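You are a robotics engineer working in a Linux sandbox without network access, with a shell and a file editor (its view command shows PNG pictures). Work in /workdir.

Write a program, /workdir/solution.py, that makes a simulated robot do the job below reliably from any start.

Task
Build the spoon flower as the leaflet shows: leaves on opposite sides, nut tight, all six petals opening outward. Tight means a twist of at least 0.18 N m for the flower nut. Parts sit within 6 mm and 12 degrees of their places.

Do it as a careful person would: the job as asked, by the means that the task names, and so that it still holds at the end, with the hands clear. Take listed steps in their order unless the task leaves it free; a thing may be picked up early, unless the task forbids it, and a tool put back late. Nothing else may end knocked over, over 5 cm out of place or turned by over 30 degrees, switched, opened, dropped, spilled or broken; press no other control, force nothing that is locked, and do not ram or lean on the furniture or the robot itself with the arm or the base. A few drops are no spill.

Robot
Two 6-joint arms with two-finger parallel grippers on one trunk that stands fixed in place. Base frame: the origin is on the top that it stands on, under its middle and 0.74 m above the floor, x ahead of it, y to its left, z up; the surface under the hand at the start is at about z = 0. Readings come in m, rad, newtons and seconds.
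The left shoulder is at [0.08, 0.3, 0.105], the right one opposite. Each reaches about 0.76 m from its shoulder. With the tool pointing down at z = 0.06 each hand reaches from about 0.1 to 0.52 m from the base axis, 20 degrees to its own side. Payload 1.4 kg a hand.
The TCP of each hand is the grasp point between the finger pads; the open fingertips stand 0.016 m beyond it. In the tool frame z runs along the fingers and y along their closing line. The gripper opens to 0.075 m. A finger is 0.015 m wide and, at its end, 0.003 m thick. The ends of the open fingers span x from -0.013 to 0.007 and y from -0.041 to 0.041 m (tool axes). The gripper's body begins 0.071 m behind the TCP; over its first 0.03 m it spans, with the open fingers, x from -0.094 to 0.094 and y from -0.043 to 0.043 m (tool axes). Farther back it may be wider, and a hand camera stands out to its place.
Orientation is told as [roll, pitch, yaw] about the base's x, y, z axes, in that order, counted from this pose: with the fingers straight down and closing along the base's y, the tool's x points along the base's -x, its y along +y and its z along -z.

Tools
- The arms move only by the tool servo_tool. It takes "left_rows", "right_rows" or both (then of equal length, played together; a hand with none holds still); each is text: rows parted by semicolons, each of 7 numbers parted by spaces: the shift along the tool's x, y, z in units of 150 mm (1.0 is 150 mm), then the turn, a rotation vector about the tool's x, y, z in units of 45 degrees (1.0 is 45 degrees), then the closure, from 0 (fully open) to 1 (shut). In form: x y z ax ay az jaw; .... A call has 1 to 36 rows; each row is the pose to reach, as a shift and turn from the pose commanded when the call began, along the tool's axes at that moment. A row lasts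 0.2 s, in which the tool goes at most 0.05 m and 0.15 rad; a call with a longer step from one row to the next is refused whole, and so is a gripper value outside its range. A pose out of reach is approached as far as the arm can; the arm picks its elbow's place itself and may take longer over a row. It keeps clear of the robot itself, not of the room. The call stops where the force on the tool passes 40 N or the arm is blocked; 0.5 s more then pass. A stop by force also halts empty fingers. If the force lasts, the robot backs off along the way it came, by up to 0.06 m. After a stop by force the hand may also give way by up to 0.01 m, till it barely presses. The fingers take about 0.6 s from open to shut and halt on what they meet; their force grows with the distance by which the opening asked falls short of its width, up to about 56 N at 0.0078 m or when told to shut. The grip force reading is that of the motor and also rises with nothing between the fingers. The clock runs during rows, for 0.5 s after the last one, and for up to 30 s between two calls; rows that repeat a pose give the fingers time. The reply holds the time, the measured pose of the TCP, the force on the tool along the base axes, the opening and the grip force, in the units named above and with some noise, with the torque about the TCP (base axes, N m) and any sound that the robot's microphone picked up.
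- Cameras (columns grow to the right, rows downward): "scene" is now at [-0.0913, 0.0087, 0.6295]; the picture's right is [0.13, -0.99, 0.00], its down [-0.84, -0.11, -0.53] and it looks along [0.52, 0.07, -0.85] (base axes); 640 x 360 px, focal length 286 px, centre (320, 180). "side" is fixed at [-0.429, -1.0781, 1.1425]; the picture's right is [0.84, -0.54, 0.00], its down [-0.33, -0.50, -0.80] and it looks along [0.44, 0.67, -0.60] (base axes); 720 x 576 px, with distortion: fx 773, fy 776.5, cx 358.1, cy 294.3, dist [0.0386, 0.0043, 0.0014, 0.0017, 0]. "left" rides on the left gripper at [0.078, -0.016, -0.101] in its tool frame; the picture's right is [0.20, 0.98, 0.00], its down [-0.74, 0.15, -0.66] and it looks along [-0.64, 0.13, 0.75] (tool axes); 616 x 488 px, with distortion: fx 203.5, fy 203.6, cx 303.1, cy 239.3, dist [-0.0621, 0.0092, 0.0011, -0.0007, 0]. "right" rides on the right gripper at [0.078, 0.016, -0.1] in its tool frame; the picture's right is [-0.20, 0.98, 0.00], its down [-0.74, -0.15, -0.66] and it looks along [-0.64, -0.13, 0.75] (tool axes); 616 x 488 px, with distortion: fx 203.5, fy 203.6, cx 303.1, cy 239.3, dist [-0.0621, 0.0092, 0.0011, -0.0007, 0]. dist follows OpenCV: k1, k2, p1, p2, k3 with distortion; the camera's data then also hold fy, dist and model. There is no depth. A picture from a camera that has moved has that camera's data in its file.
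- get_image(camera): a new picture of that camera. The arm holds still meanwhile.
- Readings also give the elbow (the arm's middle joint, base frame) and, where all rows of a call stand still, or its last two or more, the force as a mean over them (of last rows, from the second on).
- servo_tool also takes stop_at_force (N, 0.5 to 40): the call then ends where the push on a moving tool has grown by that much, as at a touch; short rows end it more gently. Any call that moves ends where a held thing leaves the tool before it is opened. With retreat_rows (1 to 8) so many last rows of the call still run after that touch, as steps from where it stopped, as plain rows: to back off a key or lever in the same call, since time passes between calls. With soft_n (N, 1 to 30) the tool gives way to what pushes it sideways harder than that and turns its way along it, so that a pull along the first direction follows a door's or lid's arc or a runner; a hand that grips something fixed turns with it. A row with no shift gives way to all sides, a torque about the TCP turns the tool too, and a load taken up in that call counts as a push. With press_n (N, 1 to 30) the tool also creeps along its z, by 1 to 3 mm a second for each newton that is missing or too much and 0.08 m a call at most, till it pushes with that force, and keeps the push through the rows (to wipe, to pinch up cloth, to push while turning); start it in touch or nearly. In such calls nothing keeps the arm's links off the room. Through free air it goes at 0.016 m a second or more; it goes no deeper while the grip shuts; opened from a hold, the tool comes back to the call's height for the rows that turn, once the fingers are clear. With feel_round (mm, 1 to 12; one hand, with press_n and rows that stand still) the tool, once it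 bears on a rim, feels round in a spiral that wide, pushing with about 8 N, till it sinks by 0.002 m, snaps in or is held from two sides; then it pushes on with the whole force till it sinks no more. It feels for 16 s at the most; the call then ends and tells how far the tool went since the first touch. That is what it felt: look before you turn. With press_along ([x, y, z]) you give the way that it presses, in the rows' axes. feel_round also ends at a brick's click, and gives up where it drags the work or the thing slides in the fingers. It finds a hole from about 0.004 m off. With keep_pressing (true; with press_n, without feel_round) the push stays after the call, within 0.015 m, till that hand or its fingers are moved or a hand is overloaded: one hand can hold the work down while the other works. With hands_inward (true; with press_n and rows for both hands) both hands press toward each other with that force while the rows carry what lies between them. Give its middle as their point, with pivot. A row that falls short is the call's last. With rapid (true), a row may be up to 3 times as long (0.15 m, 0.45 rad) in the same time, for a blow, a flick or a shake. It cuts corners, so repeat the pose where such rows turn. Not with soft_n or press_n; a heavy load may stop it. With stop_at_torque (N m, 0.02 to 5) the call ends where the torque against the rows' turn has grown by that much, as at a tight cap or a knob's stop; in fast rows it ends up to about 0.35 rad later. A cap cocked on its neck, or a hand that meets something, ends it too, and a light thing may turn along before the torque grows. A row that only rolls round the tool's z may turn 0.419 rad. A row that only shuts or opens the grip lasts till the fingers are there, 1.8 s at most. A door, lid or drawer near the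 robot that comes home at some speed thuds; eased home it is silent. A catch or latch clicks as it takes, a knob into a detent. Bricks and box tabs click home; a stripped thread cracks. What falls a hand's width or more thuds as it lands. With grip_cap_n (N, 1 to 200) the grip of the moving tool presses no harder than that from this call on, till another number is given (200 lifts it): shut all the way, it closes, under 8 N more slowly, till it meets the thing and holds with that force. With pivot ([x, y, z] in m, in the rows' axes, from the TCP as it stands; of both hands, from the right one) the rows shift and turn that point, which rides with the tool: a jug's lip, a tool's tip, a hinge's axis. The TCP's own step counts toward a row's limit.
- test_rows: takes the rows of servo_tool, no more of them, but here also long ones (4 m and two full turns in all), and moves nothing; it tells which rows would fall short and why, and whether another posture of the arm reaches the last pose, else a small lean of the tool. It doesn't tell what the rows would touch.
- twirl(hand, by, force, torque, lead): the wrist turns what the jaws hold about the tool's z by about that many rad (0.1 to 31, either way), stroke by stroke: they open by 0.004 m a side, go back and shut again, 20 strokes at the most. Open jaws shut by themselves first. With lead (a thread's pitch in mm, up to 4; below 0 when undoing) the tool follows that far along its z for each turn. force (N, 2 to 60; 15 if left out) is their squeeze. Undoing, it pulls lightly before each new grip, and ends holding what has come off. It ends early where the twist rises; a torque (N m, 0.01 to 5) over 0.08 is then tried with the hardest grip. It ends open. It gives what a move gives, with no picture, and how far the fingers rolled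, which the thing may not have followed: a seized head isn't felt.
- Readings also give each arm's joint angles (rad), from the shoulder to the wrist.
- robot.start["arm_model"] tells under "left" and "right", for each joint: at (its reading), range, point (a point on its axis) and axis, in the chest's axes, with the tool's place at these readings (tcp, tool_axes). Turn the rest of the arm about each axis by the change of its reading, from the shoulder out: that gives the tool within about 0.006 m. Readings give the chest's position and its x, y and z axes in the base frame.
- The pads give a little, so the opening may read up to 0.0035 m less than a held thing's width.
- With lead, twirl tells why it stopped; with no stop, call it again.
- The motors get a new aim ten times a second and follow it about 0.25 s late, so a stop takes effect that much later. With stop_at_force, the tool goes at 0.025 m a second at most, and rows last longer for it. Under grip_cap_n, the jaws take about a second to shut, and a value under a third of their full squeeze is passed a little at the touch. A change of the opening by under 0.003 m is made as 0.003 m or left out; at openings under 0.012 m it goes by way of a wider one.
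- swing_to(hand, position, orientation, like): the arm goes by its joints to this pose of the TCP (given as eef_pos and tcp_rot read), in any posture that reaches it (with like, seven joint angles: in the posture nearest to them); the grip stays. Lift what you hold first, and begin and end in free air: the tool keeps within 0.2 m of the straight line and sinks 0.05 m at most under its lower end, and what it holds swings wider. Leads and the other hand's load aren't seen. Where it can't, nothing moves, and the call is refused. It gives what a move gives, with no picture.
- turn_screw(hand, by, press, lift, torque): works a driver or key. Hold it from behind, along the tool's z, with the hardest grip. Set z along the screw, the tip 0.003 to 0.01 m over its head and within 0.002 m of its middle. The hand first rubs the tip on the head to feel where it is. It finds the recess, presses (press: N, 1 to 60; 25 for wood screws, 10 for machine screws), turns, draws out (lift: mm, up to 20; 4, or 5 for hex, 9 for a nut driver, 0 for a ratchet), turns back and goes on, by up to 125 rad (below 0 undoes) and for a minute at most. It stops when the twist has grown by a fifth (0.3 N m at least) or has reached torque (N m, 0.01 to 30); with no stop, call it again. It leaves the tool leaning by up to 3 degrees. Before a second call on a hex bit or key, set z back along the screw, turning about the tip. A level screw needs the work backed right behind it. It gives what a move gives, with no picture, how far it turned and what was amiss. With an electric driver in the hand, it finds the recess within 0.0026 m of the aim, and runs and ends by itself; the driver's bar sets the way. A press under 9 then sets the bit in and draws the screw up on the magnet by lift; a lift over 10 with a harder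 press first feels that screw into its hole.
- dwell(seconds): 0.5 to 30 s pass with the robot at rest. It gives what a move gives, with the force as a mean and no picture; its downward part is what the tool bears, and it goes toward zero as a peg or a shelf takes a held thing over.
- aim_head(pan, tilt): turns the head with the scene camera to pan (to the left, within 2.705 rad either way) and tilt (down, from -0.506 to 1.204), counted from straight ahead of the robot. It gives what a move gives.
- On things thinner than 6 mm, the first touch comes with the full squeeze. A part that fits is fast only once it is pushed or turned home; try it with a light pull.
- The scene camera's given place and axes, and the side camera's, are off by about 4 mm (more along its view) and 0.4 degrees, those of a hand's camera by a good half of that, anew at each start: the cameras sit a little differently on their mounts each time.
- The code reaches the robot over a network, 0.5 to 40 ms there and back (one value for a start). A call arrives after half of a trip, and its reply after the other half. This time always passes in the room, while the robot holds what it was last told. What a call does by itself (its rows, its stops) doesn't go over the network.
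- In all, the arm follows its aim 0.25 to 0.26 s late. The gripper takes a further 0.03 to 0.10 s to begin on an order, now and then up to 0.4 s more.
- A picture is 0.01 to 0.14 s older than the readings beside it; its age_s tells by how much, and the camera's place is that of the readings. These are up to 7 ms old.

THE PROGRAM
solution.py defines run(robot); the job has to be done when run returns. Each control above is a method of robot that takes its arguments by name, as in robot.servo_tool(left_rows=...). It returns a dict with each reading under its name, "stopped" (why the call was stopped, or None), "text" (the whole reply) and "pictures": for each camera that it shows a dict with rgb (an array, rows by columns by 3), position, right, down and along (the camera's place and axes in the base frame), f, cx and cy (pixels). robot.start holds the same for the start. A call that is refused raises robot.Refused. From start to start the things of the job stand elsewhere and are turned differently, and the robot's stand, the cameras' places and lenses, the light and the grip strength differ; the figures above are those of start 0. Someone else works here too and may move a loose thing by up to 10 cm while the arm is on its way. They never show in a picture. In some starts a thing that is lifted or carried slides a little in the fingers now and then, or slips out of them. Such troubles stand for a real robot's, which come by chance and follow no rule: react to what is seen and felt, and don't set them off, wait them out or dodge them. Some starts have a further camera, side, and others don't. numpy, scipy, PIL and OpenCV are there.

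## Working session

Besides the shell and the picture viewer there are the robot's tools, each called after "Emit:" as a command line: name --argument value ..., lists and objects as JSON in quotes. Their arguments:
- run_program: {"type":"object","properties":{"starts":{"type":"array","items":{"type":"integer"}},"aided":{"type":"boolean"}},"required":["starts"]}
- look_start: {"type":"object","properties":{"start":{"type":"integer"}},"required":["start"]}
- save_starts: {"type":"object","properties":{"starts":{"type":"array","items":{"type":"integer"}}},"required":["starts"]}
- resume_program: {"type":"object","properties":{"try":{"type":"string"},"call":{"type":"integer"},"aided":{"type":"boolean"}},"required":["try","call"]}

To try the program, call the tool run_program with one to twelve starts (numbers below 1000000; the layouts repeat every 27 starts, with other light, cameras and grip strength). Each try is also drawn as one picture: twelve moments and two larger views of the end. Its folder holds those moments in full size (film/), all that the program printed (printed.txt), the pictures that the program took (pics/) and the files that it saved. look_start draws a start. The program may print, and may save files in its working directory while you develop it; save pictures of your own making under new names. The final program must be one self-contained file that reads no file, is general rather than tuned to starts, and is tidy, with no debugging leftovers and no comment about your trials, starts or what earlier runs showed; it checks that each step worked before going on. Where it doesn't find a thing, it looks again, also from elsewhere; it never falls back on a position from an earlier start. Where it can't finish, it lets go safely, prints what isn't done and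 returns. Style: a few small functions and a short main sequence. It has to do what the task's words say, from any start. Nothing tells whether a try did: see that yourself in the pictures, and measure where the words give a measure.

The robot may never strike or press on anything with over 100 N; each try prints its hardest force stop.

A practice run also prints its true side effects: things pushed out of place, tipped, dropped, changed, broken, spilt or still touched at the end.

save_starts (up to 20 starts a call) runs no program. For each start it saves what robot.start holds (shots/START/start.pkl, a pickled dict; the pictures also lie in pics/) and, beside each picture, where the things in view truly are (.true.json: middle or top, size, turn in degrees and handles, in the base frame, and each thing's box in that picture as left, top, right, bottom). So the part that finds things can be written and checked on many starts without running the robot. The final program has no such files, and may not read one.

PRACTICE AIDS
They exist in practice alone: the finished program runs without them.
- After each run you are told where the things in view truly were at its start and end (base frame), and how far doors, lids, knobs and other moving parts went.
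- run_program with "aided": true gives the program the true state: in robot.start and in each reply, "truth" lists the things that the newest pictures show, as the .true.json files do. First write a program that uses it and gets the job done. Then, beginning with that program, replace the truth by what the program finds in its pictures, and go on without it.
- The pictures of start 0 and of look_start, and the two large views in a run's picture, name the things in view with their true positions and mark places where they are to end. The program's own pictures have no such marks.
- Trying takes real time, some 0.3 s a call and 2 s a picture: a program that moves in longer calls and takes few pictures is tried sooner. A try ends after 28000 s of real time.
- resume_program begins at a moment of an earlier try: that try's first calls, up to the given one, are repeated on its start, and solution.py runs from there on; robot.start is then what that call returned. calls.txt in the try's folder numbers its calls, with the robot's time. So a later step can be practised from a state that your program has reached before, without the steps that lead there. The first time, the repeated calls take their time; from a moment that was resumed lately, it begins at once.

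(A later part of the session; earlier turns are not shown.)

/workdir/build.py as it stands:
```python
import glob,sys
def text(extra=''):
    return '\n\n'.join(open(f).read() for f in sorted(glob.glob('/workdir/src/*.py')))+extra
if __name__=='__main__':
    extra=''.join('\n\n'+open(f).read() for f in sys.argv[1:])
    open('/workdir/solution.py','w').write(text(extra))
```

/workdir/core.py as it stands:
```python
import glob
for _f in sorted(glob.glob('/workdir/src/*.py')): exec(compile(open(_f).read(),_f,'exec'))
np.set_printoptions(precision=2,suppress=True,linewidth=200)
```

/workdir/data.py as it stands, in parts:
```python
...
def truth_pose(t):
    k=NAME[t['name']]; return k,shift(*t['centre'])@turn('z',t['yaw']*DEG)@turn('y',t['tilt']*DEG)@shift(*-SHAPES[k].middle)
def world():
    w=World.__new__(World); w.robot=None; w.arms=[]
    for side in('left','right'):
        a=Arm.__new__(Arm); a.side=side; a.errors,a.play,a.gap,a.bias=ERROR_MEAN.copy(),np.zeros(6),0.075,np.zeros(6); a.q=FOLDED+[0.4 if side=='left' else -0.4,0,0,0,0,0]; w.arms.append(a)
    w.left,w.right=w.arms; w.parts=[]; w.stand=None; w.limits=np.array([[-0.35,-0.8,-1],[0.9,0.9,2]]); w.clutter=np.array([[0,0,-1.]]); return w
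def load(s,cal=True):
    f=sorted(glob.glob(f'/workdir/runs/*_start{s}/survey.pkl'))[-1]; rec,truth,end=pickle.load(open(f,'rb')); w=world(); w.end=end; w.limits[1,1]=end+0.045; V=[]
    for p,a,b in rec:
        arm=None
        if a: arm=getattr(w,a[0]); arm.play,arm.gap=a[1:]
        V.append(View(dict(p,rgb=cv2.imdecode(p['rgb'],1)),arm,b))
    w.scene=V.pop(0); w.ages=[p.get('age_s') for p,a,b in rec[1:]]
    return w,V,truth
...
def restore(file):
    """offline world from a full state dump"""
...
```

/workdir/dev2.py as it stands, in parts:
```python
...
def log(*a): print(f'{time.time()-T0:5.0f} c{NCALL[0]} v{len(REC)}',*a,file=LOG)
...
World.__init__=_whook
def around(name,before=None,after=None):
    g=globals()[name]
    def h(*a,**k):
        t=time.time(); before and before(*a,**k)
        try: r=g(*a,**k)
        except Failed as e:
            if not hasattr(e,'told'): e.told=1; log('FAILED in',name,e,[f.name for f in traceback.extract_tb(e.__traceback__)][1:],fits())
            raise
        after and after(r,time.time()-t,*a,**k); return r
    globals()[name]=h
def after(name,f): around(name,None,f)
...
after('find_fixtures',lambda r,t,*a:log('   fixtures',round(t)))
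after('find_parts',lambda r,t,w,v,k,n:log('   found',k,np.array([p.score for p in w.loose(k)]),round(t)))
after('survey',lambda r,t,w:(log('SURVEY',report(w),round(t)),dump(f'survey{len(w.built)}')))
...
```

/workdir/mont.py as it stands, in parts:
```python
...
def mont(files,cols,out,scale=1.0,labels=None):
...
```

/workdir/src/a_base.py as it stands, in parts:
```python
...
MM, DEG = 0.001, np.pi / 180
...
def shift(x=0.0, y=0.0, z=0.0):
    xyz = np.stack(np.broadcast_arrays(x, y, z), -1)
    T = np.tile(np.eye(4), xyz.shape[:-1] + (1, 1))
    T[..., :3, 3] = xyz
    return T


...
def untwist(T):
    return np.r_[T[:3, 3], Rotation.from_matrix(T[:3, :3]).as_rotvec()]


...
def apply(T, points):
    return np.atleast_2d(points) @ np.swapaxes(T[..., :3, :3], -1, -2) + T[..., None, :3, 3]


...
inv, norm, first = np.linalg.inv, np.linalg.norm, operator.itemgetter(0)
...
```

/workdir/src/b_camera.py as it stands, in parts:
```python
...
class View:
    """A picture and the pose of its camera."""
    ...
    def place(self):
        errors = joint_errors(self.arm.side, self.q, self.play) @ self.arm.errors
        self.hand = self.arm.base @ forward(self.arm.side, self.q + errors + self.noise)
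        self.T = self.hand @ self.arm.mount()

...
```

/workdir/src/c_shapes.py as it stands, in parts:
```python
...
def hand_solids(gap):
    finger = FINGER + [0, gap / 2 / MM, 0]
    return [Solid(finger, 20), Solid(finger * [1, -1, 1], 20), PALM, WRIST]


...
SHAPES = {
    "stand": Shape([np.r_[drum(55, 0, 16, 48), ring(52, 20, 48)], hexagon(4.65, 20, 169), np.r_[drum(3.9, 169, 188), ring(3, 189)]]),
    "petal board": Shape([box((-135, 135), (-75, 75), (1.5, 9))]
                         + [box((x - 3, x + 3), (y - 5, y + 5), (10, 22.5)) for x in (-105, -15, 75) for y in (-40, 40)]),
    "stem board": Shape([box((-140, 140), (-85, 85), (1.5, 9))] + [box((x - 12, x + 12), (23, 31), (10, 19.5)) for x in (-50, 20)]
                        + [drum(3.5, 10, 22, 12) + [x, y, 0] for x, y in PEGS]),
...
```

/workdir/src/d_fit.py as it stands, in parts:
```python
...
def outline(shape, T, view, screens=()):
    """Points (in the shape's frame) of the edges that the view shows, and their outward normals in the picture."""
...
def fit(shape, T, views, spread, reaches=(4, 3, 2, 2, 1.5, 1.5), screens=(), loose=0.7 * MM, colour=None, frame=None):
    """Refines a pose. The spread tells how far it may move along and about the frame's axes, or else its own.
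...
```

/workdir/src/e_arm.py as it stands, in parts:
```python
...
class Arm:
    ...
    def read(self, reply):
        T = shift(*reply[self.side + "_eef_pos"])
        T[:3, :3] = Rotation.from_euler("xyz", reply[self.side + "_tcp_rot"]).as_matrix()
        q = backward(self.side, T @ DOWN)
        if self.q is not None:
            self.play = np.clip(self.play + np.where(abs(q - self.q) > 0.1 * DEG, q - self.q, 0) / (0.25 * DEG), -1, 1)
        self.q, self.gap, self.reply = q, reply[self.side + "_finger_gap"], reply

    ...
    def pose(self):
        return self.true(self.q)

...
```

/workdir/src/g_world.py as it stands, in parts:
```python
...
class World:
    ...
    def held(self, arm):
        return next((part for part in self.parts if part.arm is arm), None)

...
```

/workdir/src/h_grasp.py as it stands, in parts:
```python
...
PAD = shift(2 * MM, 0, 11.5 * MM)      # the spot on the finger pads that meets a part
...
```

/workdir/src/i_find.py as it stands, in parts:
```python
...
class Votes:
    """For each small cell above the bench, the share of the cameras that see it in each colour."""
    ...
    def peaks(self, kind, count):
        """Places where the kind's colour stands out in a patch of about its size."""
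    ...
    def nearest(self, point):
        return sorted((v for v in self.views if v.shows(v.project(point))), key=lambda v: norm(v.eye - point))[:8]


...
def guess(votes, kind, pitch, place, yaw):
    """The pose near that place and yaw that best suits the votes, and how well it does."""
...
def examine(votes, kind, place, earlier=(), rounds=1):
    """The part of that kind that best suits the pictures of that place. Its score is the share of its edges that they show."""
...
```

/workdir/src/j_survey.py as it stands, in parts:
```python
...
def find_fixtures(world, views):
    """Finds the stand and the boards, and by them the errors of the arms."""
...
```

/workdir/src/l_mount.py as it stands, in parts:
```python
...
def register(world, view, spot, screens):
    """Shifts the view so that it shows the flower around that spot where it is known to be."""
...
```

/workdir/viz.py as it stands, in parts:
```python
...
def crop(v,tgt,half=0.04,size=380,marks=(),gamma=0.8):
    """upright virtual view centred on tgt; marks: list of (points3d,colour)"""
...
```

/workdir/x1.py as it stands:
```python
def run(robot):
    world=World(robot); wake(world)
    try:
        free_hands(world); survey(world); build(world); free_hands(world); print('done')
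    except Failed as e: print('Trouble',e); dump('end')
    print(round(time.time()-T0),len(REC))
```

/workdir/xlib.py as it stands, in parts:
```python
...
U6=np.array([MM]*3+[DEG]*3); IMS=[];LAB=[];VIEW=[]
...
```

Emit:
run_program --starts '[25,1]' --aided true

```text
start 25: the program crashed; ended at 181 s after 85 calls; force stops 0; side effects: none; picture: runs/040_start25/film.png
truly, at the start (base frame, m): stem sleeve middle [0.086, 0.112, 0.018], turned 22.0 degrees; stem sleeve middle [0.141, 0.072, 0.018], turned -142.0 degrees; stem sleeve middle [0.304, -0.023, 0.028], turned 31.0 degrees; spoon leaf middle [0.197, 0.145, 0.012], turned 96.0 degrees; spoon leaf middle [0.434, -0.151, 0.022], turned 9.0 degrees; petal holder middle [0.315, -0.252, 0.009], turned -32.0 degrees; centre disc middle [0.519, -0.215, 0.004], turned -156.0 degrees; spoon petal middle [0.496, 0.159, 0.003], turned -26.0 degrees; spoon petal middle [0.246, 0.361, 0.007], turned 100.0 degrees; spoon petal middle [0.519, 0.287, 0.004], turned 118.0 degrees; spoon petal middle [0.389, 0.23, 0.011], turned 91.0 degrees; spoon petal middle [0.431, 0.383, 0.003], turned 166.0 degrees; spoon petal middle [0.452, 0.284, 0.013], turned -15.0 degrees; flower nut middle [0.462, 0.095, 0.013], turned -166.0 degrees; spool nut middle [0.38, -0.4, 0.098], turned -90.0 degrees; petal board middle [0.37, 0.28, 0.012], turned -90.0 degrees
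truly, at the end (base frame, m): stem sleeve middle [0.086, 0.112, 0.018], turned 22.0 degrees; stem sleeve middle [0.141, 0.072, 0.018], turned -142.0 degrees; stem sleeve middle [0.304, -0.023, 0.028], turned 31.0 degrees; spoon leaf middle [0.197, 0.145, 0.012], turned 96.0 degrees; spoon leaf middle [0.434, -0.151, 0.022], turned 9.0 degrees; petal holder middle [0.315, -0.252, 0.009], turned -32.0 degrees; centre disc middle [0.519, -0.215, 0.004], turned -156.0 degrees; spoon petal middle [0.496, 0.159, 0.003], turned -26.0 degrees; spoon petal middle [0.246, 0.361, 0.007], turned 100.0 degrees; spoon petal middle [0.519, 0.287, 0.004], turned 118.0 degrees; spoon petal middle [0.389, 0.23, 0.011], turned 91.0 degrees; spoon petal middle [0.431, 0.383, 0.003], turned 166.0 degrees; spoon petal middle [0.452, 0.284, 0.013], turned -15.0 degrees; flower nut middle [0.462, 0.095, 0.013], turned -166.0 degrees; spool nut middle [0.38, -0.4, 0.098], turned -90.0 degrees; wire spool middle [0.38, -0.4, 0.068], turned -90.0 degrees
Traceback (most recent call last):
  File "solution.py", line 1868, in run
    free_hands(world); survey(world); build(world); free_hands(world); print('done')
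                       ~~~~~~^^^^^^^
  File "solution.py", line 1810, in h
    try: r=g(*a,**k)
           ~^^^^^^^^
  File "solution.py", line 1326, in survey
    find_parts(world, votes, kind, kinds.count(kind), [part.T for part in earlier if part.kind == kind])
    ~~~~~~~~~~^^^^^^^^^^^^^^^^^^^^^^^^^^^^^^^^^^^^^^^^^^^^^^^^^^^^^^^^^^^^^^^^^^^^^^^^^^^^^^^^^^^^^^^^^^
  File "solution.py", line 1814, in h
    after and after(r,time.time()-t,*a,**k); return r
              ~~~~~^^^^^^^^^^^^^^^^^^^^^^^^
TypeError: <lambda>() takes 6 positional arguments but 7 were given

start 1: the program crashed; ended at 197 s after 92 calls; force stops 0; side effects: none; picture: runs/040_start1/film.png
truly, at the start (base frame, m): stem sleeve middle [0.334, 0.009, 0.018], turned -8.0 degrees; stem sleeve middle [0.257, 0.33, 0.018], turned -46.0 degrees; stem sleeve middle [0.244, 0.379, 0.018], turned 150.0 degrees; spoon leaf middle [0.294, 0.113, 0.026], turned -179.0 degrees; spoon leaf middle [0.184, 0.204, 0.012], turned 96.0 degrees; petal holder middle [0.482, 0.002, 0.009], turned 86.0 degrees; centre disc middle [0.13, 0.052, 0.004], turned 177.0 degrees; spoon petal middle [0.401, 0.487, 0.013], turned 44.0 degrees; spoon petal middle [0.493, 0.481, 0.011], turned 122.0 degrees; spoon petal middle [0.174, 0.569, 0.003], turned 161.0 degrees; spoon petal middle [0.409, 0.567, 0.011], turned -66.0 degrees; spoon petal middle [0.482, 0.332, 0.003], turned 60.0 degrees; spoon petal middle [0.468, 0.604, 0.0], turned -64.0 degrees; flower nut middle [0.18, 0.379, 0.013], turned 11.0 degrees; roller guard middle [0.368, -0.33, 0.106], turned -90.0 degrees; shaft nut middle [0.368, -0.33, 0.082], turned -90.0 degrees
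truly, at the end (base frame, m): stem sleeve middle [0.334, 0.009, 0.018], turned -8.0 degrees; stem sleeve middle [0.257, 0.33, 0.018], turned -46.0 degrees; stem sleeve middle [0.244, 0.379, 0.018], turned 150.0 degrees; spoon leaf middle [0.294, 0.113, 0.026], turned -179.0 degrees; spoon leaf middle [0.184, 0.204, 0.012], turned 96.0 degrees; petal holder middle [0.482, 0.002, 0.009], turned 86.0 degrees; centre disc middle [0.13, 0.052, 0.004], turned 177.0 degrees; spoon petal middle [0.401, 0.487, 0.013], turned 44.0 degrees; spoon petal middle [0.493, 0.481, 0.011], turned 122.0 degrees; spoon petal middle [0.174, 0.569, 0.003], turned 161.0 degrees; spoon petal middle [0.409, 0.567, 0.011], turned -66.0 degrees; spoon petal middle [0.482, 0.332, 0.003], turned 60.0 degrees; spoon petal middle [0.468, 0.604, 0.0], turned -64.0 degrees; flower nut middle [0.18, 0.379, 0.013], turned 11.0 degrees; stem parts board middle [0.37, 0.125, 0.011], turned -87.0 degrees; spool nut middle [0.38, -0.2, 0.098], turned -90.0 degrees
Traceback (most recent call last):
  File "solution.py", line 1868, in run
    free_hands(world); survey(world); build(world); free_hands(world); print('done')
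                       ~~~~~~^^^^^^^
  File "solution.py", line 1810, in h
    try: r=g(*a,**k)
           ~^^^^^^^^
  File "solution.py", line 1326, in survey
    find_parts(world, votes, kind, kinds.count(kind), [part.T for part in earlier if part.kind == kind])
    ~~~~~~~~~~^^^^^^^^^^^^^^^^^^^^^^^^^^^^^^^^^^^^^^^^^^^^^^^^^^^^^^^^^^^^^^^^^^^^^^^^^^^^^^^^^^^^^^^^^^
  File "solution.py", line 1814, in h
    after and after(r,time.time()-t,*a,**k); return r
              ~~~~~^^^^^^^^^^^^^^^^^^^^^^^^
TypeError: <lambda>() takes 6 positional arguments but 7 were given
```

```bash
cd /workdir; python3 - <<'E'
def sub(f,a,b):
    s=open(f).read(); assert a in s,(f,a); open(f,'w').write(s.replace(a,b))
sub('dev2.py','lambda r,t,w,v,k,n:log','lambda r,t,w,v,k,*a:log')
sub('dev2.py','t=time.time(); before and before(*a,**k)','t=time.time(); safe(before,*a,**k)')
sub('dev2.py','after and after(r,time.time()-t,*a,**k); return r','safe(after,r,time.time()-t,*a,**k); return r')
sub('dev2.py','def around(','''def safe(f,*a,**k):
    try: f and f(*a,**k)
    except Exception as e: log('hook error',repr(e),traceback.extract_tb(e.__traceback__)[-1].lineno)
def around(''')
E
python3 build.py dev2.py x1.py; grep -c hook /tmp/m/log.txt; cat runs/040_start25/log.txt
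```

```text
0
   83 c78 v25    fixtures 12
  114 c85 v27    closer [(25, 'l', 0.17), (26, 'l', 0.17)] 13
```

Emit:
run_program --starts '[25,1]' --aided true

```text
start 25: the program ran to its end; ended at 695 s after 251 calls; force stops 0; side effects: sf tube0 is still touched; picture: runs/041_start25/film.png
truly, at the start (base frame, m): stem sleeve middle [0.086, 0.112, 0.018], turned 22.0 degrees; stem sleeve middle [0.141, 0.072, 0.018], turned -142.0 degrees; stem sleeve middle [0.304, -0.023, 0.028], turned 31.0 degrees; spoon leaf middle [0.197, 0.145, 0.012], turned 96.0 degrees; spoon leaf middle [0.434, -0.151, 0.022], turned 9.0 degrees; petal holder middle [0.315, -0.252, 0.009], turned -32.0 degrees; centre disc middle [0.519, -0.215, 0.004], turned -156.0 degrees; spoon petal middle [0.496, 0.159, 0.003], turned -26.0 degrees; spoon petal middle [0.246, 0.361, 0.007], turned 100.0 degrees; spoon petal middle [0.519, 0.287, 0.004], turned 118.0 degrees; spoon petal middle [0.389, 0.23, 0.011], turned 91.0 degrees; spoon petal middle [0.431, 0.383, 0.003], turned 166.0 degrees; spoon petal middle [0.452, 0.284, 0.013], turned -15.0 degrees; flower nut middle [0.462, 0.095, 0.013], turned -166.0 degrees; spool nut middle [0.38, -0.4, 0.098], turned -90.0 degrees; petal board middle [0.37, 0.28, 0.012], turned -90.0 degrees
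truly, at the end (base frame, m): stem sleeve middle [0.359, 0.096, 0.217], turned -6.0 degrees; stem sleeve middle [0.141, 0.072, 0.018], turned -142.0 degrees; stem sleeve middle [0.304, -0.023, 0.028], turned 31.0 degrees; spoon leaf middle [0.197, 0.145, 0.012], turned 96.0 degrees; spoon leaf middle [0.434, -0.151, 0.022], turned 9.0 degrees; petal holder middle [0.315, -0.252, 0.009], turned -32.0 degrees; centre disc middle [0.519, -0.215, 0.004], turned -156.0 degrees; spoon petal middle [0.496, 0.159, 0.003], turned -26.0 degrees; spoon petal middle [0.246, 0.361, 0.007], turned 100.0 degrees; spoon petal middle [0.519, 0.287, 0.004], turned 118.0 degrees; spoon petal middle [0.389, 0.23, 0.011], turned 91.0 degrees; spoon petal middle [0.431, 0.383, 0.003], turned 166.0 degrees; spoon petal middle [0.452, 0.284, 0.013], turned -15.0 degrees; flower nut middle [0.462, 0.095, 0.013], turned -166.0 degrees; flower stand middle [0.36, 0.095, 0.095], turned -90.0 degrees; spool nut middle [0.38, -0.4, 0.098], turned -90.0 degrees
Trouble the sleeve sticks
375 59

start 1: the program ran to its end; ended at 416 s after 161 calls; force stops 0; side effects: sf foot is still touched; picture: runs/041_start1/film.png
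truly, at the start (base frame, m): stem sleeve middle [0.334, 0.009, 0.018], turned -8.0 degrees; stem sleeve middle [0.257, 0.33, 0.018], turned -46.0 degrees; stem sleeve middle [0.244, 0.379, 0.018], turned 150.0 degrees; spoon leaf middle [0.294, 0.113, 0.026], turned -179.0 degrees; spoon leaf middle [0.184, 0.204, 0.012], turned 96.0 degrees; petal holder middle [0.482, 0.002, 0.009], turned 86.0 degrees; centre disc middle [0.13, 0.052, 0.004], turned 177.0 degrees; spoon petal middle [0.401, 0.487, 0.013], turned 44.0 degrees; spoon petal middle [0.493, 0.481, 0.011], turned 122.0 degrees; spoon petal middle [0.174, 0.569, 0.003], turned 161.0 degrees; spoon petal middle [0.409, 0.567, 0.011], turned -66.0 degrees; spoon petal middle [0.482, 0.332, 0.003], turned 60.0 degrees; spoon petal middle [0.468, 0.604, 0.0], turned -64.0 degrees; flower nut middle [0.18, 0.379, 0.013], turned 11.0 degrees; roller guard middle [0.368, -0.33, 0.106], turned -90.0 degrees; shaft nut middle [0.368, -0.33, 0.082], turned -90.0 degrees
truly, at the end (base frame, m): stem sleeve middle [0.334, 0.009, 0.018], turned -8.0 degrees; stem sleeve middle [0.257, 0.33, 0.018], turned -46.0 degrees; stem sleeve middle [0.244, 0.379, 0.018], turned 150.0 degrees; spoon leaf middle [0.294, 0.113, 0.026], turned -179.0 degrees; spoon leaf middle [0.184, 0.204, 0.012], turned 96.0 degrees; petal holder middle [0.482, 0.002, 0.009], turned 86.0 degrees; centre disc middle [0.13, 0.052, 0.004], turned 177.0 degrees; spoon petal middle [0.401, 0.487, 0.013], turned 44.0 degrees; spoon petal middle [0.493, 0.481, 0.011], turned 122.0 degrees; spoon petal middle [0.174, 0.569, 0.003], turned 161.0 degrees; spoon petal middle [0.409, 0.567, 0.011], turned -66.0 degrees; spoon petal middle [0.482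, 0.332, 0.003], turned 60.0 degrees; spoon petal middle [0.468, 0.604, 0.0], turned -64.0 degrees; flower nut middle [0.18, 0.379, 0.013], turned 11.0 degrees; stem parts board middle [0.37, 0.125, 0.011], turned -87.0 degrees; flower stand middle [0.36, 0.295, 0.095], turned -90.0 degrees
Trouble the left arm stopped: stopped in row 2 (left hand): the held thing left the tool; the commanded pose is now the measured one
238 45
```

```bash
cd /workdir; cut -c1-330 runs/041_start25/log.txt; cut -c1-420 runs/041_start1/log.txt
```

```text
   69 c78 v25    fixtures 13
  100 c88 v27    closer [(25, 'l', 0.17), (26, 'r', 0.21)] 14
  104 c88 v27    found holder [0.5] 25
  122 c96 v29    closer [(27, 'r', 0.16), (28, 'l', 0.18)] 9
  131 c104 v31    closer [(29, 'l', 0.16), (30, 'l', 0.21)] 7
  141 c111 v33    closer [(31, 'l', 0.22), (32, 'l', 0.25)] 7
  150 c117 v34    closer [(33, 'l', 0.32)] 7
  157 c124 v36    closer [(34, 'r', 0.3), (35, 'r', 0.32)] 6
  159 c124 v36    found petal [0.58 0.63 0.51] 55
  165 c124 v36    found leaf [0.68 0.66] 6
  182 c133 v38    closer [(36, 'r', 0.17), (37, 'l', 0.22)] 11
  193 c142 v40    closer [(38, 'r', 0.15), (39, 'l', 0.18)] 9
  204 c149 v42    closer [(40, 'r', 0.13), (41, 'r', 0.16)] 9
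  205 c149 v42    found sleeve [0.61 0.68 0.61] 40
  206 c149 v42    found disc [0.69] 1
  212 c149 v42    found nut [0.77] 5
  228 c164 v46    closer [(42, 'l', 0.1), (43, 'l', 0.11), (44, 'r', 0.1), (45, 'l', 0.1)] 16
  238 c164 v46 SURVEY stand [358.49  94.51  -0.42] yaw -92 ho50/1/1 pe58/2/-2 pe63/1/0 pe51/4/2 le68/1/-1 le66/1/-1 sl61/2/0 sl68/2/0 sl61/1/1 di69/1/6 nu77/1/1 235
  242 c164 v46 MOUNT 0 sleeve
  243 c164 v46   take left sleeve [ 83.49 112.18  20.05] tilt 45 rel 45 merit 11.6
  256 c176 v47    closed [64 67] gap 14.9 moved [-0.06  1.8  -0.49  0.16 -0.05  1.45] miss [0.56 0.   1.3 ]
  260 c180 v47   enter [-32.14  -8.51  95.59  48.82   6.85   7.43]
  269 c188 v49    measure [54 56 50 50 66] off [ 0.62 -1.74  8.05  0.07 -0.67  0.19] hold [-0.7  1.6  0.6 -0.2  0.2 -0. ] true-seen [-0.13 -0.41 -1.55] yaw 3.0/128 tilt 0/0.7
  276 c194 v51    measure [55 57 57 55 63] off [ 0.49  1.49  3.37  0.62  0.06 -0.12] hold [ 0.  -0.9  0.   0.4 -0.1 -0.3] true-seen [ 0.33  0.4  -0.87] yaw 3.0/128 tilt 0/0.6
  283 c200 v53    measure [59 60 54 50 56] off [ 0.64  0.42  3.99  3.3  -2.07  0.25] hold [-0.5  1.1  0.3  1.7  2.7 -2.2] true-seen [-0.49 -0.38 -1.45] yaw 3.0/128 tilt 1/3.9
  290 c206 v55    measure [60 64 43 50 65] off [-0.39  1.05  4.28  1.06  0.24 -0.22] hold [-0.1 -0.8  0.4  0.9  0.2 -0.7] true-seen [-0.63 -0.31 -1.78] yaw 2.0/128 tilt 5/1.1
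  293 c209 v57    measure [64 64 44 51 67] off [ 0.24 -0.55  4.1  -0.02 -0.49  0.14] hold [-0.2  0.7 -0.  -0.2  0.4  0. ] true-seen [-1.37 -0.41 -1.6 ] yaw 3.0/128 tilt 6/0.5
  296 c212 v59    measure [59 59 50 60 60] off [ 1.03 -0.1  -6.41  0.17 -0.86  0.07] hold [ 0.2  0.  -0.   0.   0.5 -0.1] true-seen [-0.65 -0.7  -1.08] yaw 3.0/128 tilt 6/0.9
  371 c250 v59 FAILED in lower the sleeve sticks ['lower'] []
   70 c81 v25    fixtures 13
  101 c91 v27    closer [(25, 'r', 0.18), (26, 'l', 0.18)] 15
  105 c91 v27    found holder [0.5] 26
  127 c100 v29    closer [(27, 'l', 0.23), (28, 'r', 0.26)] 12
  136 c107 v31    closer [(29, 'l', 0.2), (30, 'l', 0.22)] 7
  143 c112 v33    closer [(31, 'l', 0.19), (32, 'l', 0.24)] 5
  152 c119 v35    closer [(33, 'r', 0.27), (34, 'r', 0.28)] 7
  162 c127 v37    closer [(35, 'l', 0.28), (36, 'r', 0.4)] 9
  163 c127 v37    found petal [0.66 0.65 0.61 0.6 ] 58
  169 c127 v37    found leaf [0.72 0.71] 6
  186 c135 v39    closer [(37, 'l', 0.17), (38, 'l', 0.17)] 11
  201 c145 v41    closer [(39, 'l', 0.14), (40, 'r', 0.18)] 13
  203 c145 v41    found sleeve [0.7  0.69 0.65] 34
  203 c145 v41    found disc [0.73] 1
  209 c145 v41    found nut [0.73] 6
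  222 c159 v45    closer [(41, 'l', 0.1), (42, 'l', 0.11), (43, 'l', 0.11), (44, 'l', 0.12)] 13
  233 c159 v45 SURVEY stand [358.25 295.53  -0.13] yaw -87 ho50/1/1 pe66/1/-0 pe65/1/1 pe61/1/1 pe60/2/0 le72/2/2 le71/2/-0 sl70/1/1 sl69/1/0 sl65/2/1 di73/2/6 nu73/1/0 229
  234 c159 v45   better place left 1
  234 c159 v45   take left petal [479.89 333.34   3.52] tilt 37 rel 96 merit 7.0
  237 c160 v45 STOP servo_tool stopped in row 2 (left hand): the held thing left the tool; the commanded pose is now the measured one {'left_contact_force': [-2.2, 1.6, -2.8], 'left_mean force': [-2.17, 1.58, -0.59], 'left_wrist_torque': [-0.26, 0.01, -0.02], 'left_finger_force': 4.6, 'right_contact_force': [0.1, -0.3, 0.9], 'right_mean force': [-0.03, -0.23, 0.87], 'right_wrist_torque': [-0.07, 0.01, 0.01], 'right_f
  238 c161 v45 FAILED in take the left arm stopped: stopped in row 2 (left hand): the held thing left the tool; the commanded pose is now the measured one ['take', 'grip', 'send'] [31 30 25 24 25 26 23 24]
```

View /workdir/runs/041_start1/film.png

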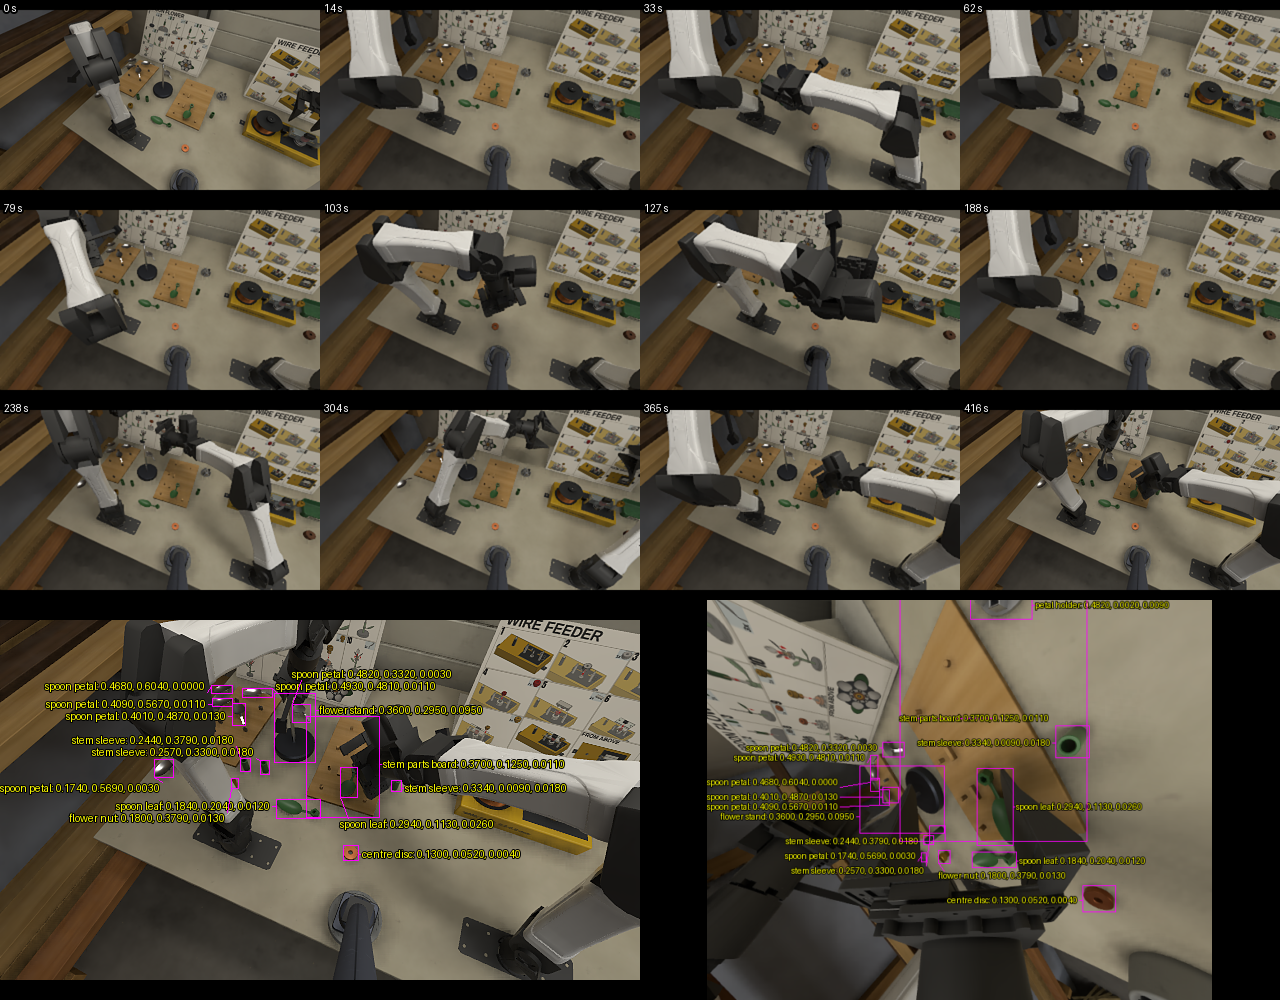

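```bash
cd /workdir; cat viz.py mont.py; cat > show.py <<'E'
"""overlay the world's belief on recorded views: show.py RUN first last [half] [cols]; each view is drawn with the state recorded at the following view"""
from data import *
from viz import crop
from mont import mont
import sys
def load_view(folder,n):
    p,a,b,e,S=pickle.load(open(f'{folder}/view{n}.pkl','rb')); w=restore(S); arm=a and getattr(w,a[0])
    v=View(dict(p,rgb=cv2.imdecode(p['rgb'],1)),arm,b); v.n=n
    for q in w.parts:
        if q.arm: q.T=q.arm.pose@q.hold
    return w,v
def folder_of(r): return glob.glob(f'/workdir/runs/{r}')[0]
if __name__=='__main__':
    f=folder_of(sys.argv[1]); half=float(sys.argv[4]) if len(sys.argv)>4 else 0.03; I=[];L=[]
    for n in range(int(sys.argv[2]),int(sys.argv[3])+1):
        w,v=load_view(f,n); held=[p for p in w.parts if p.arm]
        c=held[0].middle if held and held[0].kind!='petal' else apply(held[0].T,[0,0,0.02])[0] if held else apply(w.stand.T,[0,0,0.17])[0]
        I.append(crop(v,c,half,300,[(apply(p.T,outline(p.shape,p.T,v)[0]),(0,0,255) if p.arm else (0,255,0)) for p in w.parts if p.arm or p is w.stand])); L.append(f'{n} {v.arm.side} {norm(v.eye-c):.2f}')
    mont(I,'/workdir/v/a.png',int(sys.argv[5]) if len(sys.argv)>5 else 4,L)
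E
python3 show.py 041_start25 47 58
```

```text
from core import *
from mont import mont
def crop(v,tgt,half=0.04,size=380,marks=(),gamma=0.8):
    """upright virtual view centred on tgt; marks: list of (points3d,colour)"""
    tgt=np.array(tgt,float); z=unit(tgt-v.eye); dist=norm(tgt-v.eye); x=unit(np.cross(z,[0,0,1.])); y=np.cross(z,x)
    u=(np.arange(size)-size/2+.5)/(size/2)*half; U,W=np.meshgrid(u,u)
    px=v.project(tgt+U[...,None]*x+W[...,None]*y).astype(np.float32)
    im=cv2.remap(np.ascontiguousarray(v.rgb[:,:,::-1]),px[...,0],px[...,1],cv2.INTER_CUBIC); im=(255*(im/255.)**gamma).astype(np.uint8)
    for P,c in marks:
        d=np.atleast_2d(P)-v.eye; s=dist/(d@z); a=((d@x)*s/half*size/2+size/2-.5); b=((d@y)*s/half*size/2+size/2-.5)
        for i,j in zip(a,b):
            if abs(i)<1e4 and abs(j)<1e4: cv2.circle(im,(int(i*16),int(j*16)),14,c,-1,cv2.LINE_AA,4)
    return im
def over(v,shape,T,half=0.04,size=380,tgt=None,screens=()):
    tgt=apply(T,shape.points.mean(0))[0] if tgt is None else tgt
    return crop(v,tgt,half,size,[(apply(T,outline(shape,T,v,screens)[0]),(0,0,255))])
import sys,cv2,numpy as np
def mont(files,cols,out,scale=1.0,labels=None):
    ims=[]
    for i,f in enumerate(files):
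        im=cv2.imread(f) if isinstance(f,str) else f
        if scale!=1: im=cv2.resize(im,None,fx=scale,fy=scale,interpolation=cv2.INTER_CUBIC if scale>1 else cv2.INTER_AREA)
        im=im.copy()
        if labels: cv2.putText(im,str(labels[i]),(5,18),0,0.55,(0,255,255),1,cv2.LINE_AA)
        ims.append(im)
    h=max(i.shape[0] for i in ims); w=max(i.shape[1] for i in ims)
    rows=(len(ims)+cols-1)//cols
    M=np.zeros((rows*h,cols*w,3),np.uint8)
    for k,i in enumerate(ims): M[k//cols*h:k//cols*h+i.shape[0],k%cols*w:k%cols*w+i.shape[1]]=i
    cv2.imwrite(out,M)
if __name__=='__main__':
    import os
    mont(sys.argv[4:],int(sys.argv[2]),sys.argv[1],float(sys.argv[3]),[os.path.basename(f) for f in sys.argv[4:]])Traceback (most recent call last):
  File "/workdir/show.py", line 19, in <module>
    mont(I,'/workdir/v/a.png',int(sys.argv[5]) if len(sys.argv)>5 else 4,L)
    ~~~~^^^^^^^^^^^^^^^^^^^^^^^^^^^^^^^^^^^^^^^^^^^^^^^^^^^^^^^^^^^^^^^^^^^
  File "/workdir/mont.py", line 6, in mont
    if scale!=1: im=cv2.resize(im,None,fx=scale,fy=scale,interpolation=cv2.INTER_CUBIC if scale>1 else cv2.INTER_AREA)
                                                                                          ^^^^^^^
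TypeError: '>' not supported between instances of 'list' and 'int'
```

```bash
cd /workdir; sed -i "s|mont(I,'/workdir/v/a.png',int(sys.argv\[5\]) if len(sys.argv)>5 else 4,L)|mont(I,int(sys.argv[5]) if len(sys.argv)>5 else 4,'/workdir/v/a.png',1,L)|" show.py; python3 show.py 041_start25 47 58 0.035
```

```text
(no output)
```

View /workdir/v/a.png

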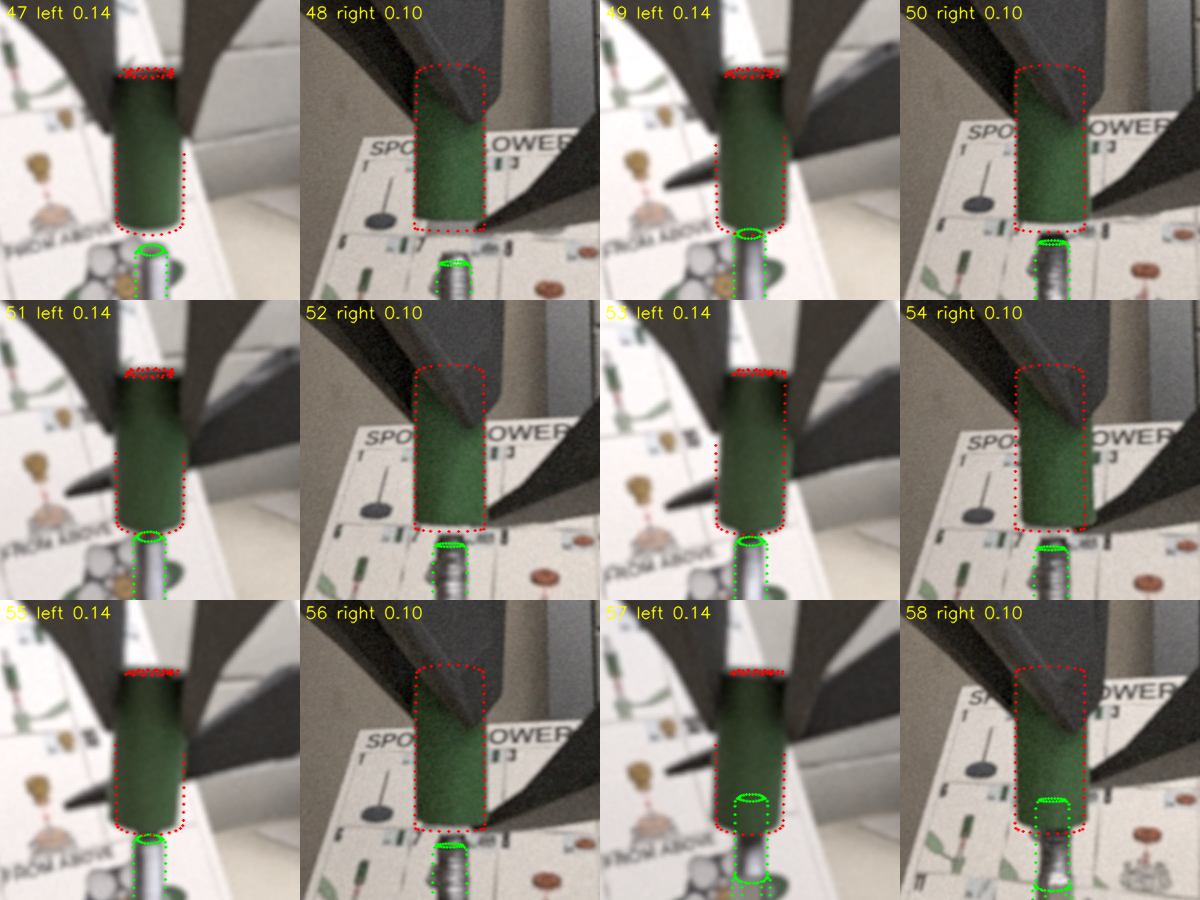

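```bash
cd /workdir; cat > t3.py <<'E'
from show import *
f=folder_of('041_start25'); I=[];L=[]; U6=np.array([MM]*3+[DEG]*3); H0=None
for n in range(47,59,2):
    w,a=load_view(f,n); w,b=load_view(f,n+1); part=w.held(w.left); left=w.left; H0=part.hold if H0 is None else H0
    pad,T,hand=left.pose@PAD,left.pose@H0,(hand_solids(left.gap),left.pose); views=[a,b]; E=[v.T.copy() for v in views]
    seen=[register(w,v,T[:3,3],[hand,(part.shape.solids,T)]) for v in views]
    print(n,'reg',[((v.T-e)[:3,3]/MM).round(1) for v,e in zip(views,E)],np.array(seen))
    screens=[hand,(w.stand.shape.solids,w.stand.T)]
    for vs in views,[a],[b]:
        F,met=fit(part.shape,T,vs,[2*MM]*3+[3*DEG,5*DEG,3*DEG],(5,4,3,2,2,1.5,1.5),screens=screens,loose=0.25*MM,frame=pad)
        print('    ',untwist(inv(pad)@F@inv(T)@pad)/U6,round(met.mean(),2),len(met))
        if vs is views:
            for v in views: I.append(crop(v,apply(T,[0,0,0.005])[0],0.03,300,[(apply(F,outline(part.shape,F,v,screens)[0]),(0,0,255)),(apply(w.stand.T,outline(w.stand.shape,w.stand.T,v,[hand,(part.shape.solids,F)])[0]),(0,255,0))])); L.append(v.n)
mont(I,4,'v/a.png',1,L)
E
OMP_NUM_THREADS=1 python3 t3.py
```

```text
47 reg [array([ 0.2,  0.9, -0.2]), array([-0.3,  0.1, -1.1])] [0.56 0.5 ]
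     [-0.73  1.56  0.57 -0.19  0.25 -0.03] 0.66 107
     [-0.42  1.45  0.08 -0.14  1.36  0.28] 0.69 67
     [-0.78 -0.09 -1.   -0.79 -0.66  0.76] 0.79 38
49 reg [array([-0.6,  0.3, -0.2]), array([-0.5, -0. , -0.9])] [0.56 0.6 ]
     [-0.83  0.44  0.14 -0.21 -0.35  0.53] 0.61 105
     [-0.76  0.37 -0.08 -0.36 -0.25  0.57] 0.68 67
     [-1.18 -0.31 -0.84 -0.69 -0.49  0.6 ] 0.85 38
51 reg [array([-0.5,  0.7, -0.5]), array([-0.8, -0. , -0.5])] [0.6  0.54]
     [-0.2   0.46  0.46 -0.95 -0.86  0.77] 0.59 106
     [-0.53  0.44  0.01 -0.26  5.87  0.57] 0.67 67
     [-1.   -0.28 -0.84 -0.65 -0.3   0.65] 0.77 38
53 reg [array([-1. , -0.2, -0.7]), array([-0.5,  0.5, -1.4])] [0.65 0.5 ]
     [-0.93  0.33  0.85  1.92  1.54 -1.8 ] 0.66 102
     [-0.63  0.09  0.1   2.16  5.49 -1.32] 0.7 67
     [-0.77 -0.45 -0.45 -0.32 -2.33  0.34] 0.62 39
55 reg [array([-0.8, -0. , -0.5]), array([-0.5,  0.5, -1.3])] [0.65 0.55]
     [-0.81  0.53  0.56  0.71  0.76 -0.64] 0.66 105
     [-0.76  0.33 -0.09  1.11  6.18 -0.34] 0.74 67
     [-0.77 -0.36 -0.22 -0.08 -0.27  0.14] 0.7 39
57 reg [array([-0.7,  0.1, -0.8]), array([-1.1,  0.5, -0.9])] [0.59 0.6 ]
     [-0.3   0.53  0.5   0.28 -0.16 -0.22] 0.66 100
     [-0.56  0.64  0.03  1.48  6.86 -0.73] 0.78 68
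     [-0.97 -0.18 -0.71 -1.   -1.18  0.82] 0.77 37
```

View /workdir/v/a.png

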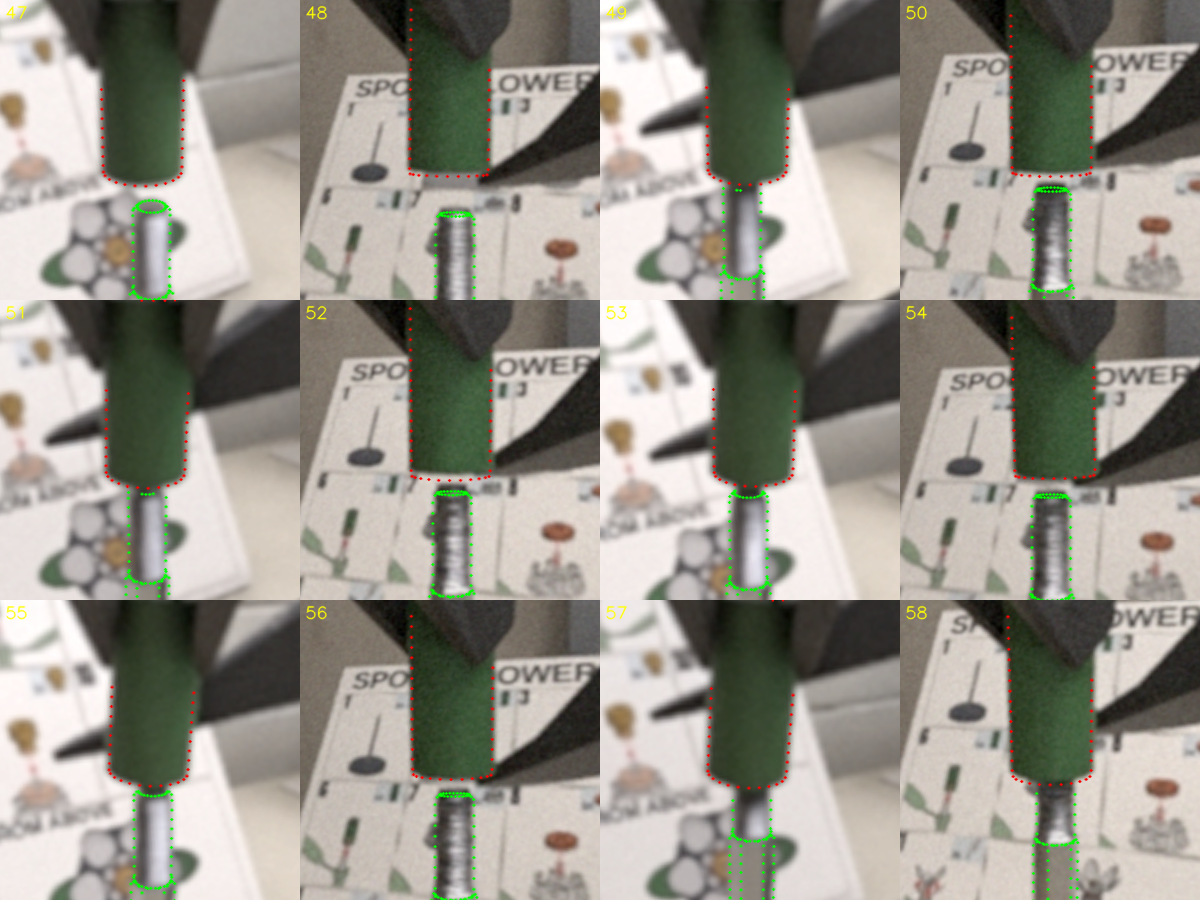

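```bash
cd /workdir; cat > t3.py <<'E'
from show import *
f=folder_of('041_start25'); U6=np.array([MM]*3+[DEG]*3)
for n in range(47,59,2):
    w,a=load_view(f,n); part=w.held(w.left); left=w.left; out=[]
    for play in a.play,0*a.play:
        a.play=play; a.place(); T=left.pose@part.hold; e=a.T.copy(); register(w,a,T[:3,3],[(hand_solids(left.gap),left.pose),(part.shape.solids,T)]); out.append((inv(left.pose)[:3,:3]@(a.T-e)[:3,3]/MM).round(2))
    print(n,left.play,*out,left.q/DEG, left.bias/DEG)
print(left.errors[6:12]/DEG)
E
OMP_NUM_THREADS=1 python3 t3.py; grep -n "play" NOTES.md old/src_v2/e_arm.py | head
```

```text
47 [ 1. -1.  1. -1.  1.  1.] [ 0.44  0.85 -0.17] [ 0.29 -0.05 -0.12] [-31.3   -9.5   97.29  47.12   7.79   8.09] [ 0.1   0.45 -0.07  0.48  0.16  0.04]
49 [-1.   -1.    1.   -0.4   1.   -0.14] [ 1.05 -0.25 -0.07] [ 1.17  0.93 -0.27] [-31.78 -10.45  99.48  45.34   8.02   7.88] [0.1  0.46 0.05 0.59 0.12 0.01]
51 [-0.45 -0.35  0.11 -0.23 -0.32  1.  ] [ 0.99  0.13 -0.2 ] [ 1.04  0.39 -0.23] [-31.85 -10.36  99.38  45.26   7.46   8.26] [0.17 0.38 0.25 0.56 0.25 0.04]
53 [-1. -1.  1. -1. -1.  1.] [ 0.93 -0.84 -0.01] [ 1.18 -0.14  0.03] [-33.43 -13.37 103.48  41.     4.8    9.17] [ 0.08  0.39  0.03  0.47  0.15 -0.04]
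55 [-1. -1.  1. -1. -1.  1.] [ 0.69 -0.5  -0.08] [ 1.06  0.09 -0.01] [-34.03 -13.42 103.61  40.91   3.47   9.4 ] [ 0.07  0.41 -0.    0.51  0.15 -0.06]
57 [-1. -1.  1. -1. -1.  1.] [ 0.97 -0.41  0.04] [1.23 0.28 0.11] [-34.04 -14.13 106.63  38.5    3.57   9.45] [ 0.07  0.41 -0.    0.51  0.15 -0.06]
[ 0.15  0.03 -0.03 -0.05  0.03  0.08]
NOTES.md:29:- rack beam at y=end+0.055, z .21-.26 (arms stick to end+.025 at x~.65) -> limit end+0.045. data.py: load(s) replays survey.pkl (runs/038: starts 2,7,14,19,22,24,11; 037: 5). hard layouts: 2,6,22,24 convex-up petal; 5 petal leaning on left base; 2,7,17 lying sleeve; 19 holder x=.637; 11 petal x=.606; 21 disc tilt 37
old/src_v2/e_arm.py:11:        self.errors, self.play = ERROR_MEAN.copy(), np.zeros(6)
old/src_v2/e_arm.py:21:            self.play = np.clip(self.play + np.where(abs(q - self.q) > 0.1 * DEG, q - self.q, 0) / (0.25 * DEG), -1, 1)
old/src_v2/e_arm.py:38:        return self.errors[:6] - self.errors[6:12] * self.play + self.errors[12] * sag(self.side, q)
```

```bash
cd /workdir; cat > t4.py <<'E'
"""petal finding on the tour views of a run"""
from show import *
f=folder_of(sys.argv[1]); S=pickle.load(open(f+'/survey0.pkl','rb')); w=world(); w.end=S['end']; V=[]
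for n in range(1,25):
    p,a,b,e=pickle.load(open(f'{f}/view{n}.pkl','rb'))[:4]; arm=getattr(w,a[0]); arm.play,arm.gap=a[1:]; V.append(View(dict(p,rgb=cv2.imdecode(p['rgb'],1)),arm,b))
things=find_fixtures(w,V); Q=Votes(V,w.end); P=Q.peaks('petal',40); TT=[t for t in S['truth'] if t['name']=='spoon petal']
st=[t for t in S['truth'] if t['name']=='flower stand']; off=things[0].T[:3,3]-st[0]['centre']; off[2]=0; I=[];L=[]
for t in TT:
    k,T=truth_pose(t); T=shift(*off)@T; c=apply(T,[0.024,0,0.05])[0]; d=norm((P-c)[:,:2],axis=1); i=d.argmin(); part=examine(Q,'petal',P[i]); vs=Q.nearest(c)
    F,met=fit(SHAPES[k],T,vs,[8*MM]*3+[10*DEG]*3,(5,4,3,2,2,1.5),loose=1.2*MM)
    print(t['centre'],t['tilt'],'peak',i,round(d[i]/MM),'score',round(part.score,2),'err',round(norm(part.middle-off-t['centre'])/MM),'at truth',round(met.mean(),2),[round(float(norm(v.eye-c)),2) for v in vs[:4]],[round(float(guess(Q,'petal',p,P[i],y)[1]),2) for p in (58,-130) for y in (0,3)])
    for v in vs[:3]: I.append(crop(v,c,0.06,200)); L.append('')
    for v in vs[:3]:
        u=copy.copy(v); u.rgb=np.uint8([(200,200,200),(200,150,90),(0,160,0),(255,120,0),(255,255,0),(40,40,255),(0,0,0)])[v.colours]; I.append(crop(u,c,0.06,200)); L.append('')
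mont(I,6,f'v/{sys.argv[2]}.png',1,L)
E
OMP_NUM_THREADS=1 python3 t4.py 041_start25 a >/tmp/a0 & OMP_NUM_THREADS=1 python3 t4.py 041_start1 b > /tmp/a1; wait; cat /tmp/a0 /tmp/a1
```

```text
[0.496, 0.159, 0.003] 58 peak 4 5 score 0.47 err 3 at truth 0.55 [0.4, 0.41, 0.44, 0.45] [0.42, 0.38, 0.47, 0.47]
[0.246, 0.361, 0.007] 67 peak 2 3 score 0.6 err 3 at truth 0.64 [0.36, 0.37, 0.44, 0.44] [0.41, 0.41, 0.47, 0.48]
[0.519, 0.287, 0.004] 60 peak 10 49 score 0.64 err 67 at truth 0.38 [0.46, 0.49, 0.5, 0.53] [0.33, 0.27, 0.29, 0.31]
[0.389, 0.23, 0.011] 48 peak 1 1 score 0.64 err 3 at truth 0.63 [0.36, 0.37, 0.38, 0.38] [0.49, 0.49, 0.49, 0.48]
[0.431, 0.383, 0.003] 58 peak 9 5 score 0.56 err 5 at truth 0.55 [0.36, 0.44, 0.46, 0.48] [0.28, 0.25, 0.26, 0.26]
[0.452, 0.284, 0.013] 58 peak 10 4 score 0.64 err 2 at truth 0.64 [0.42, 0.45, 0.45, 0.48] [0.33, 0.28, 0.29, 0.32]
[0.401, 0.487, 0.013] 58 peak 13 5 score 0.64 err 4 at truth 0.54 [0.37, 0.39, 0.41, 0.42] [0.38, 0.38, 0.24, 0.29]
[0.493, 0.481, 0.011] 48 peak 8 4 score 0.56 err 5 at truth 0.55 [0.39, 0.46, 0.46, 0.48] [0.34, 0.34, 0.31, 0.27]
[0.174, 0.569, 0.003] 58 peak 0 4 score 0.53 err 5 at truth 0.52 [0.27, 0.3, 0.31, 0.34] [0.57, 0.64, 0.65, 0.53]
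[0.409, 0.567, 0.011] 50 peak 18 17 score 0.4 err 16 at truth 0.44 [0.4, 0.42, 0.42, 0.42] [0.23, 0.25, 0.2, 0.2]
[0.482, 0.332, 0.003] 58 peak 2 4 score 0.6 err 4 at truth 0.52 [0.37, 0.39, 0.46, 0.5] [0.54, 0.38, 0.42, 0.56]
[0.468, 0.604, 0.0] 41 peak 30 8 score 0.36 err 19 at truth 0.39 [0.45, 0.45, 0.48, 0.54] [0.21, 0.2, 0.19, 0.2]
```

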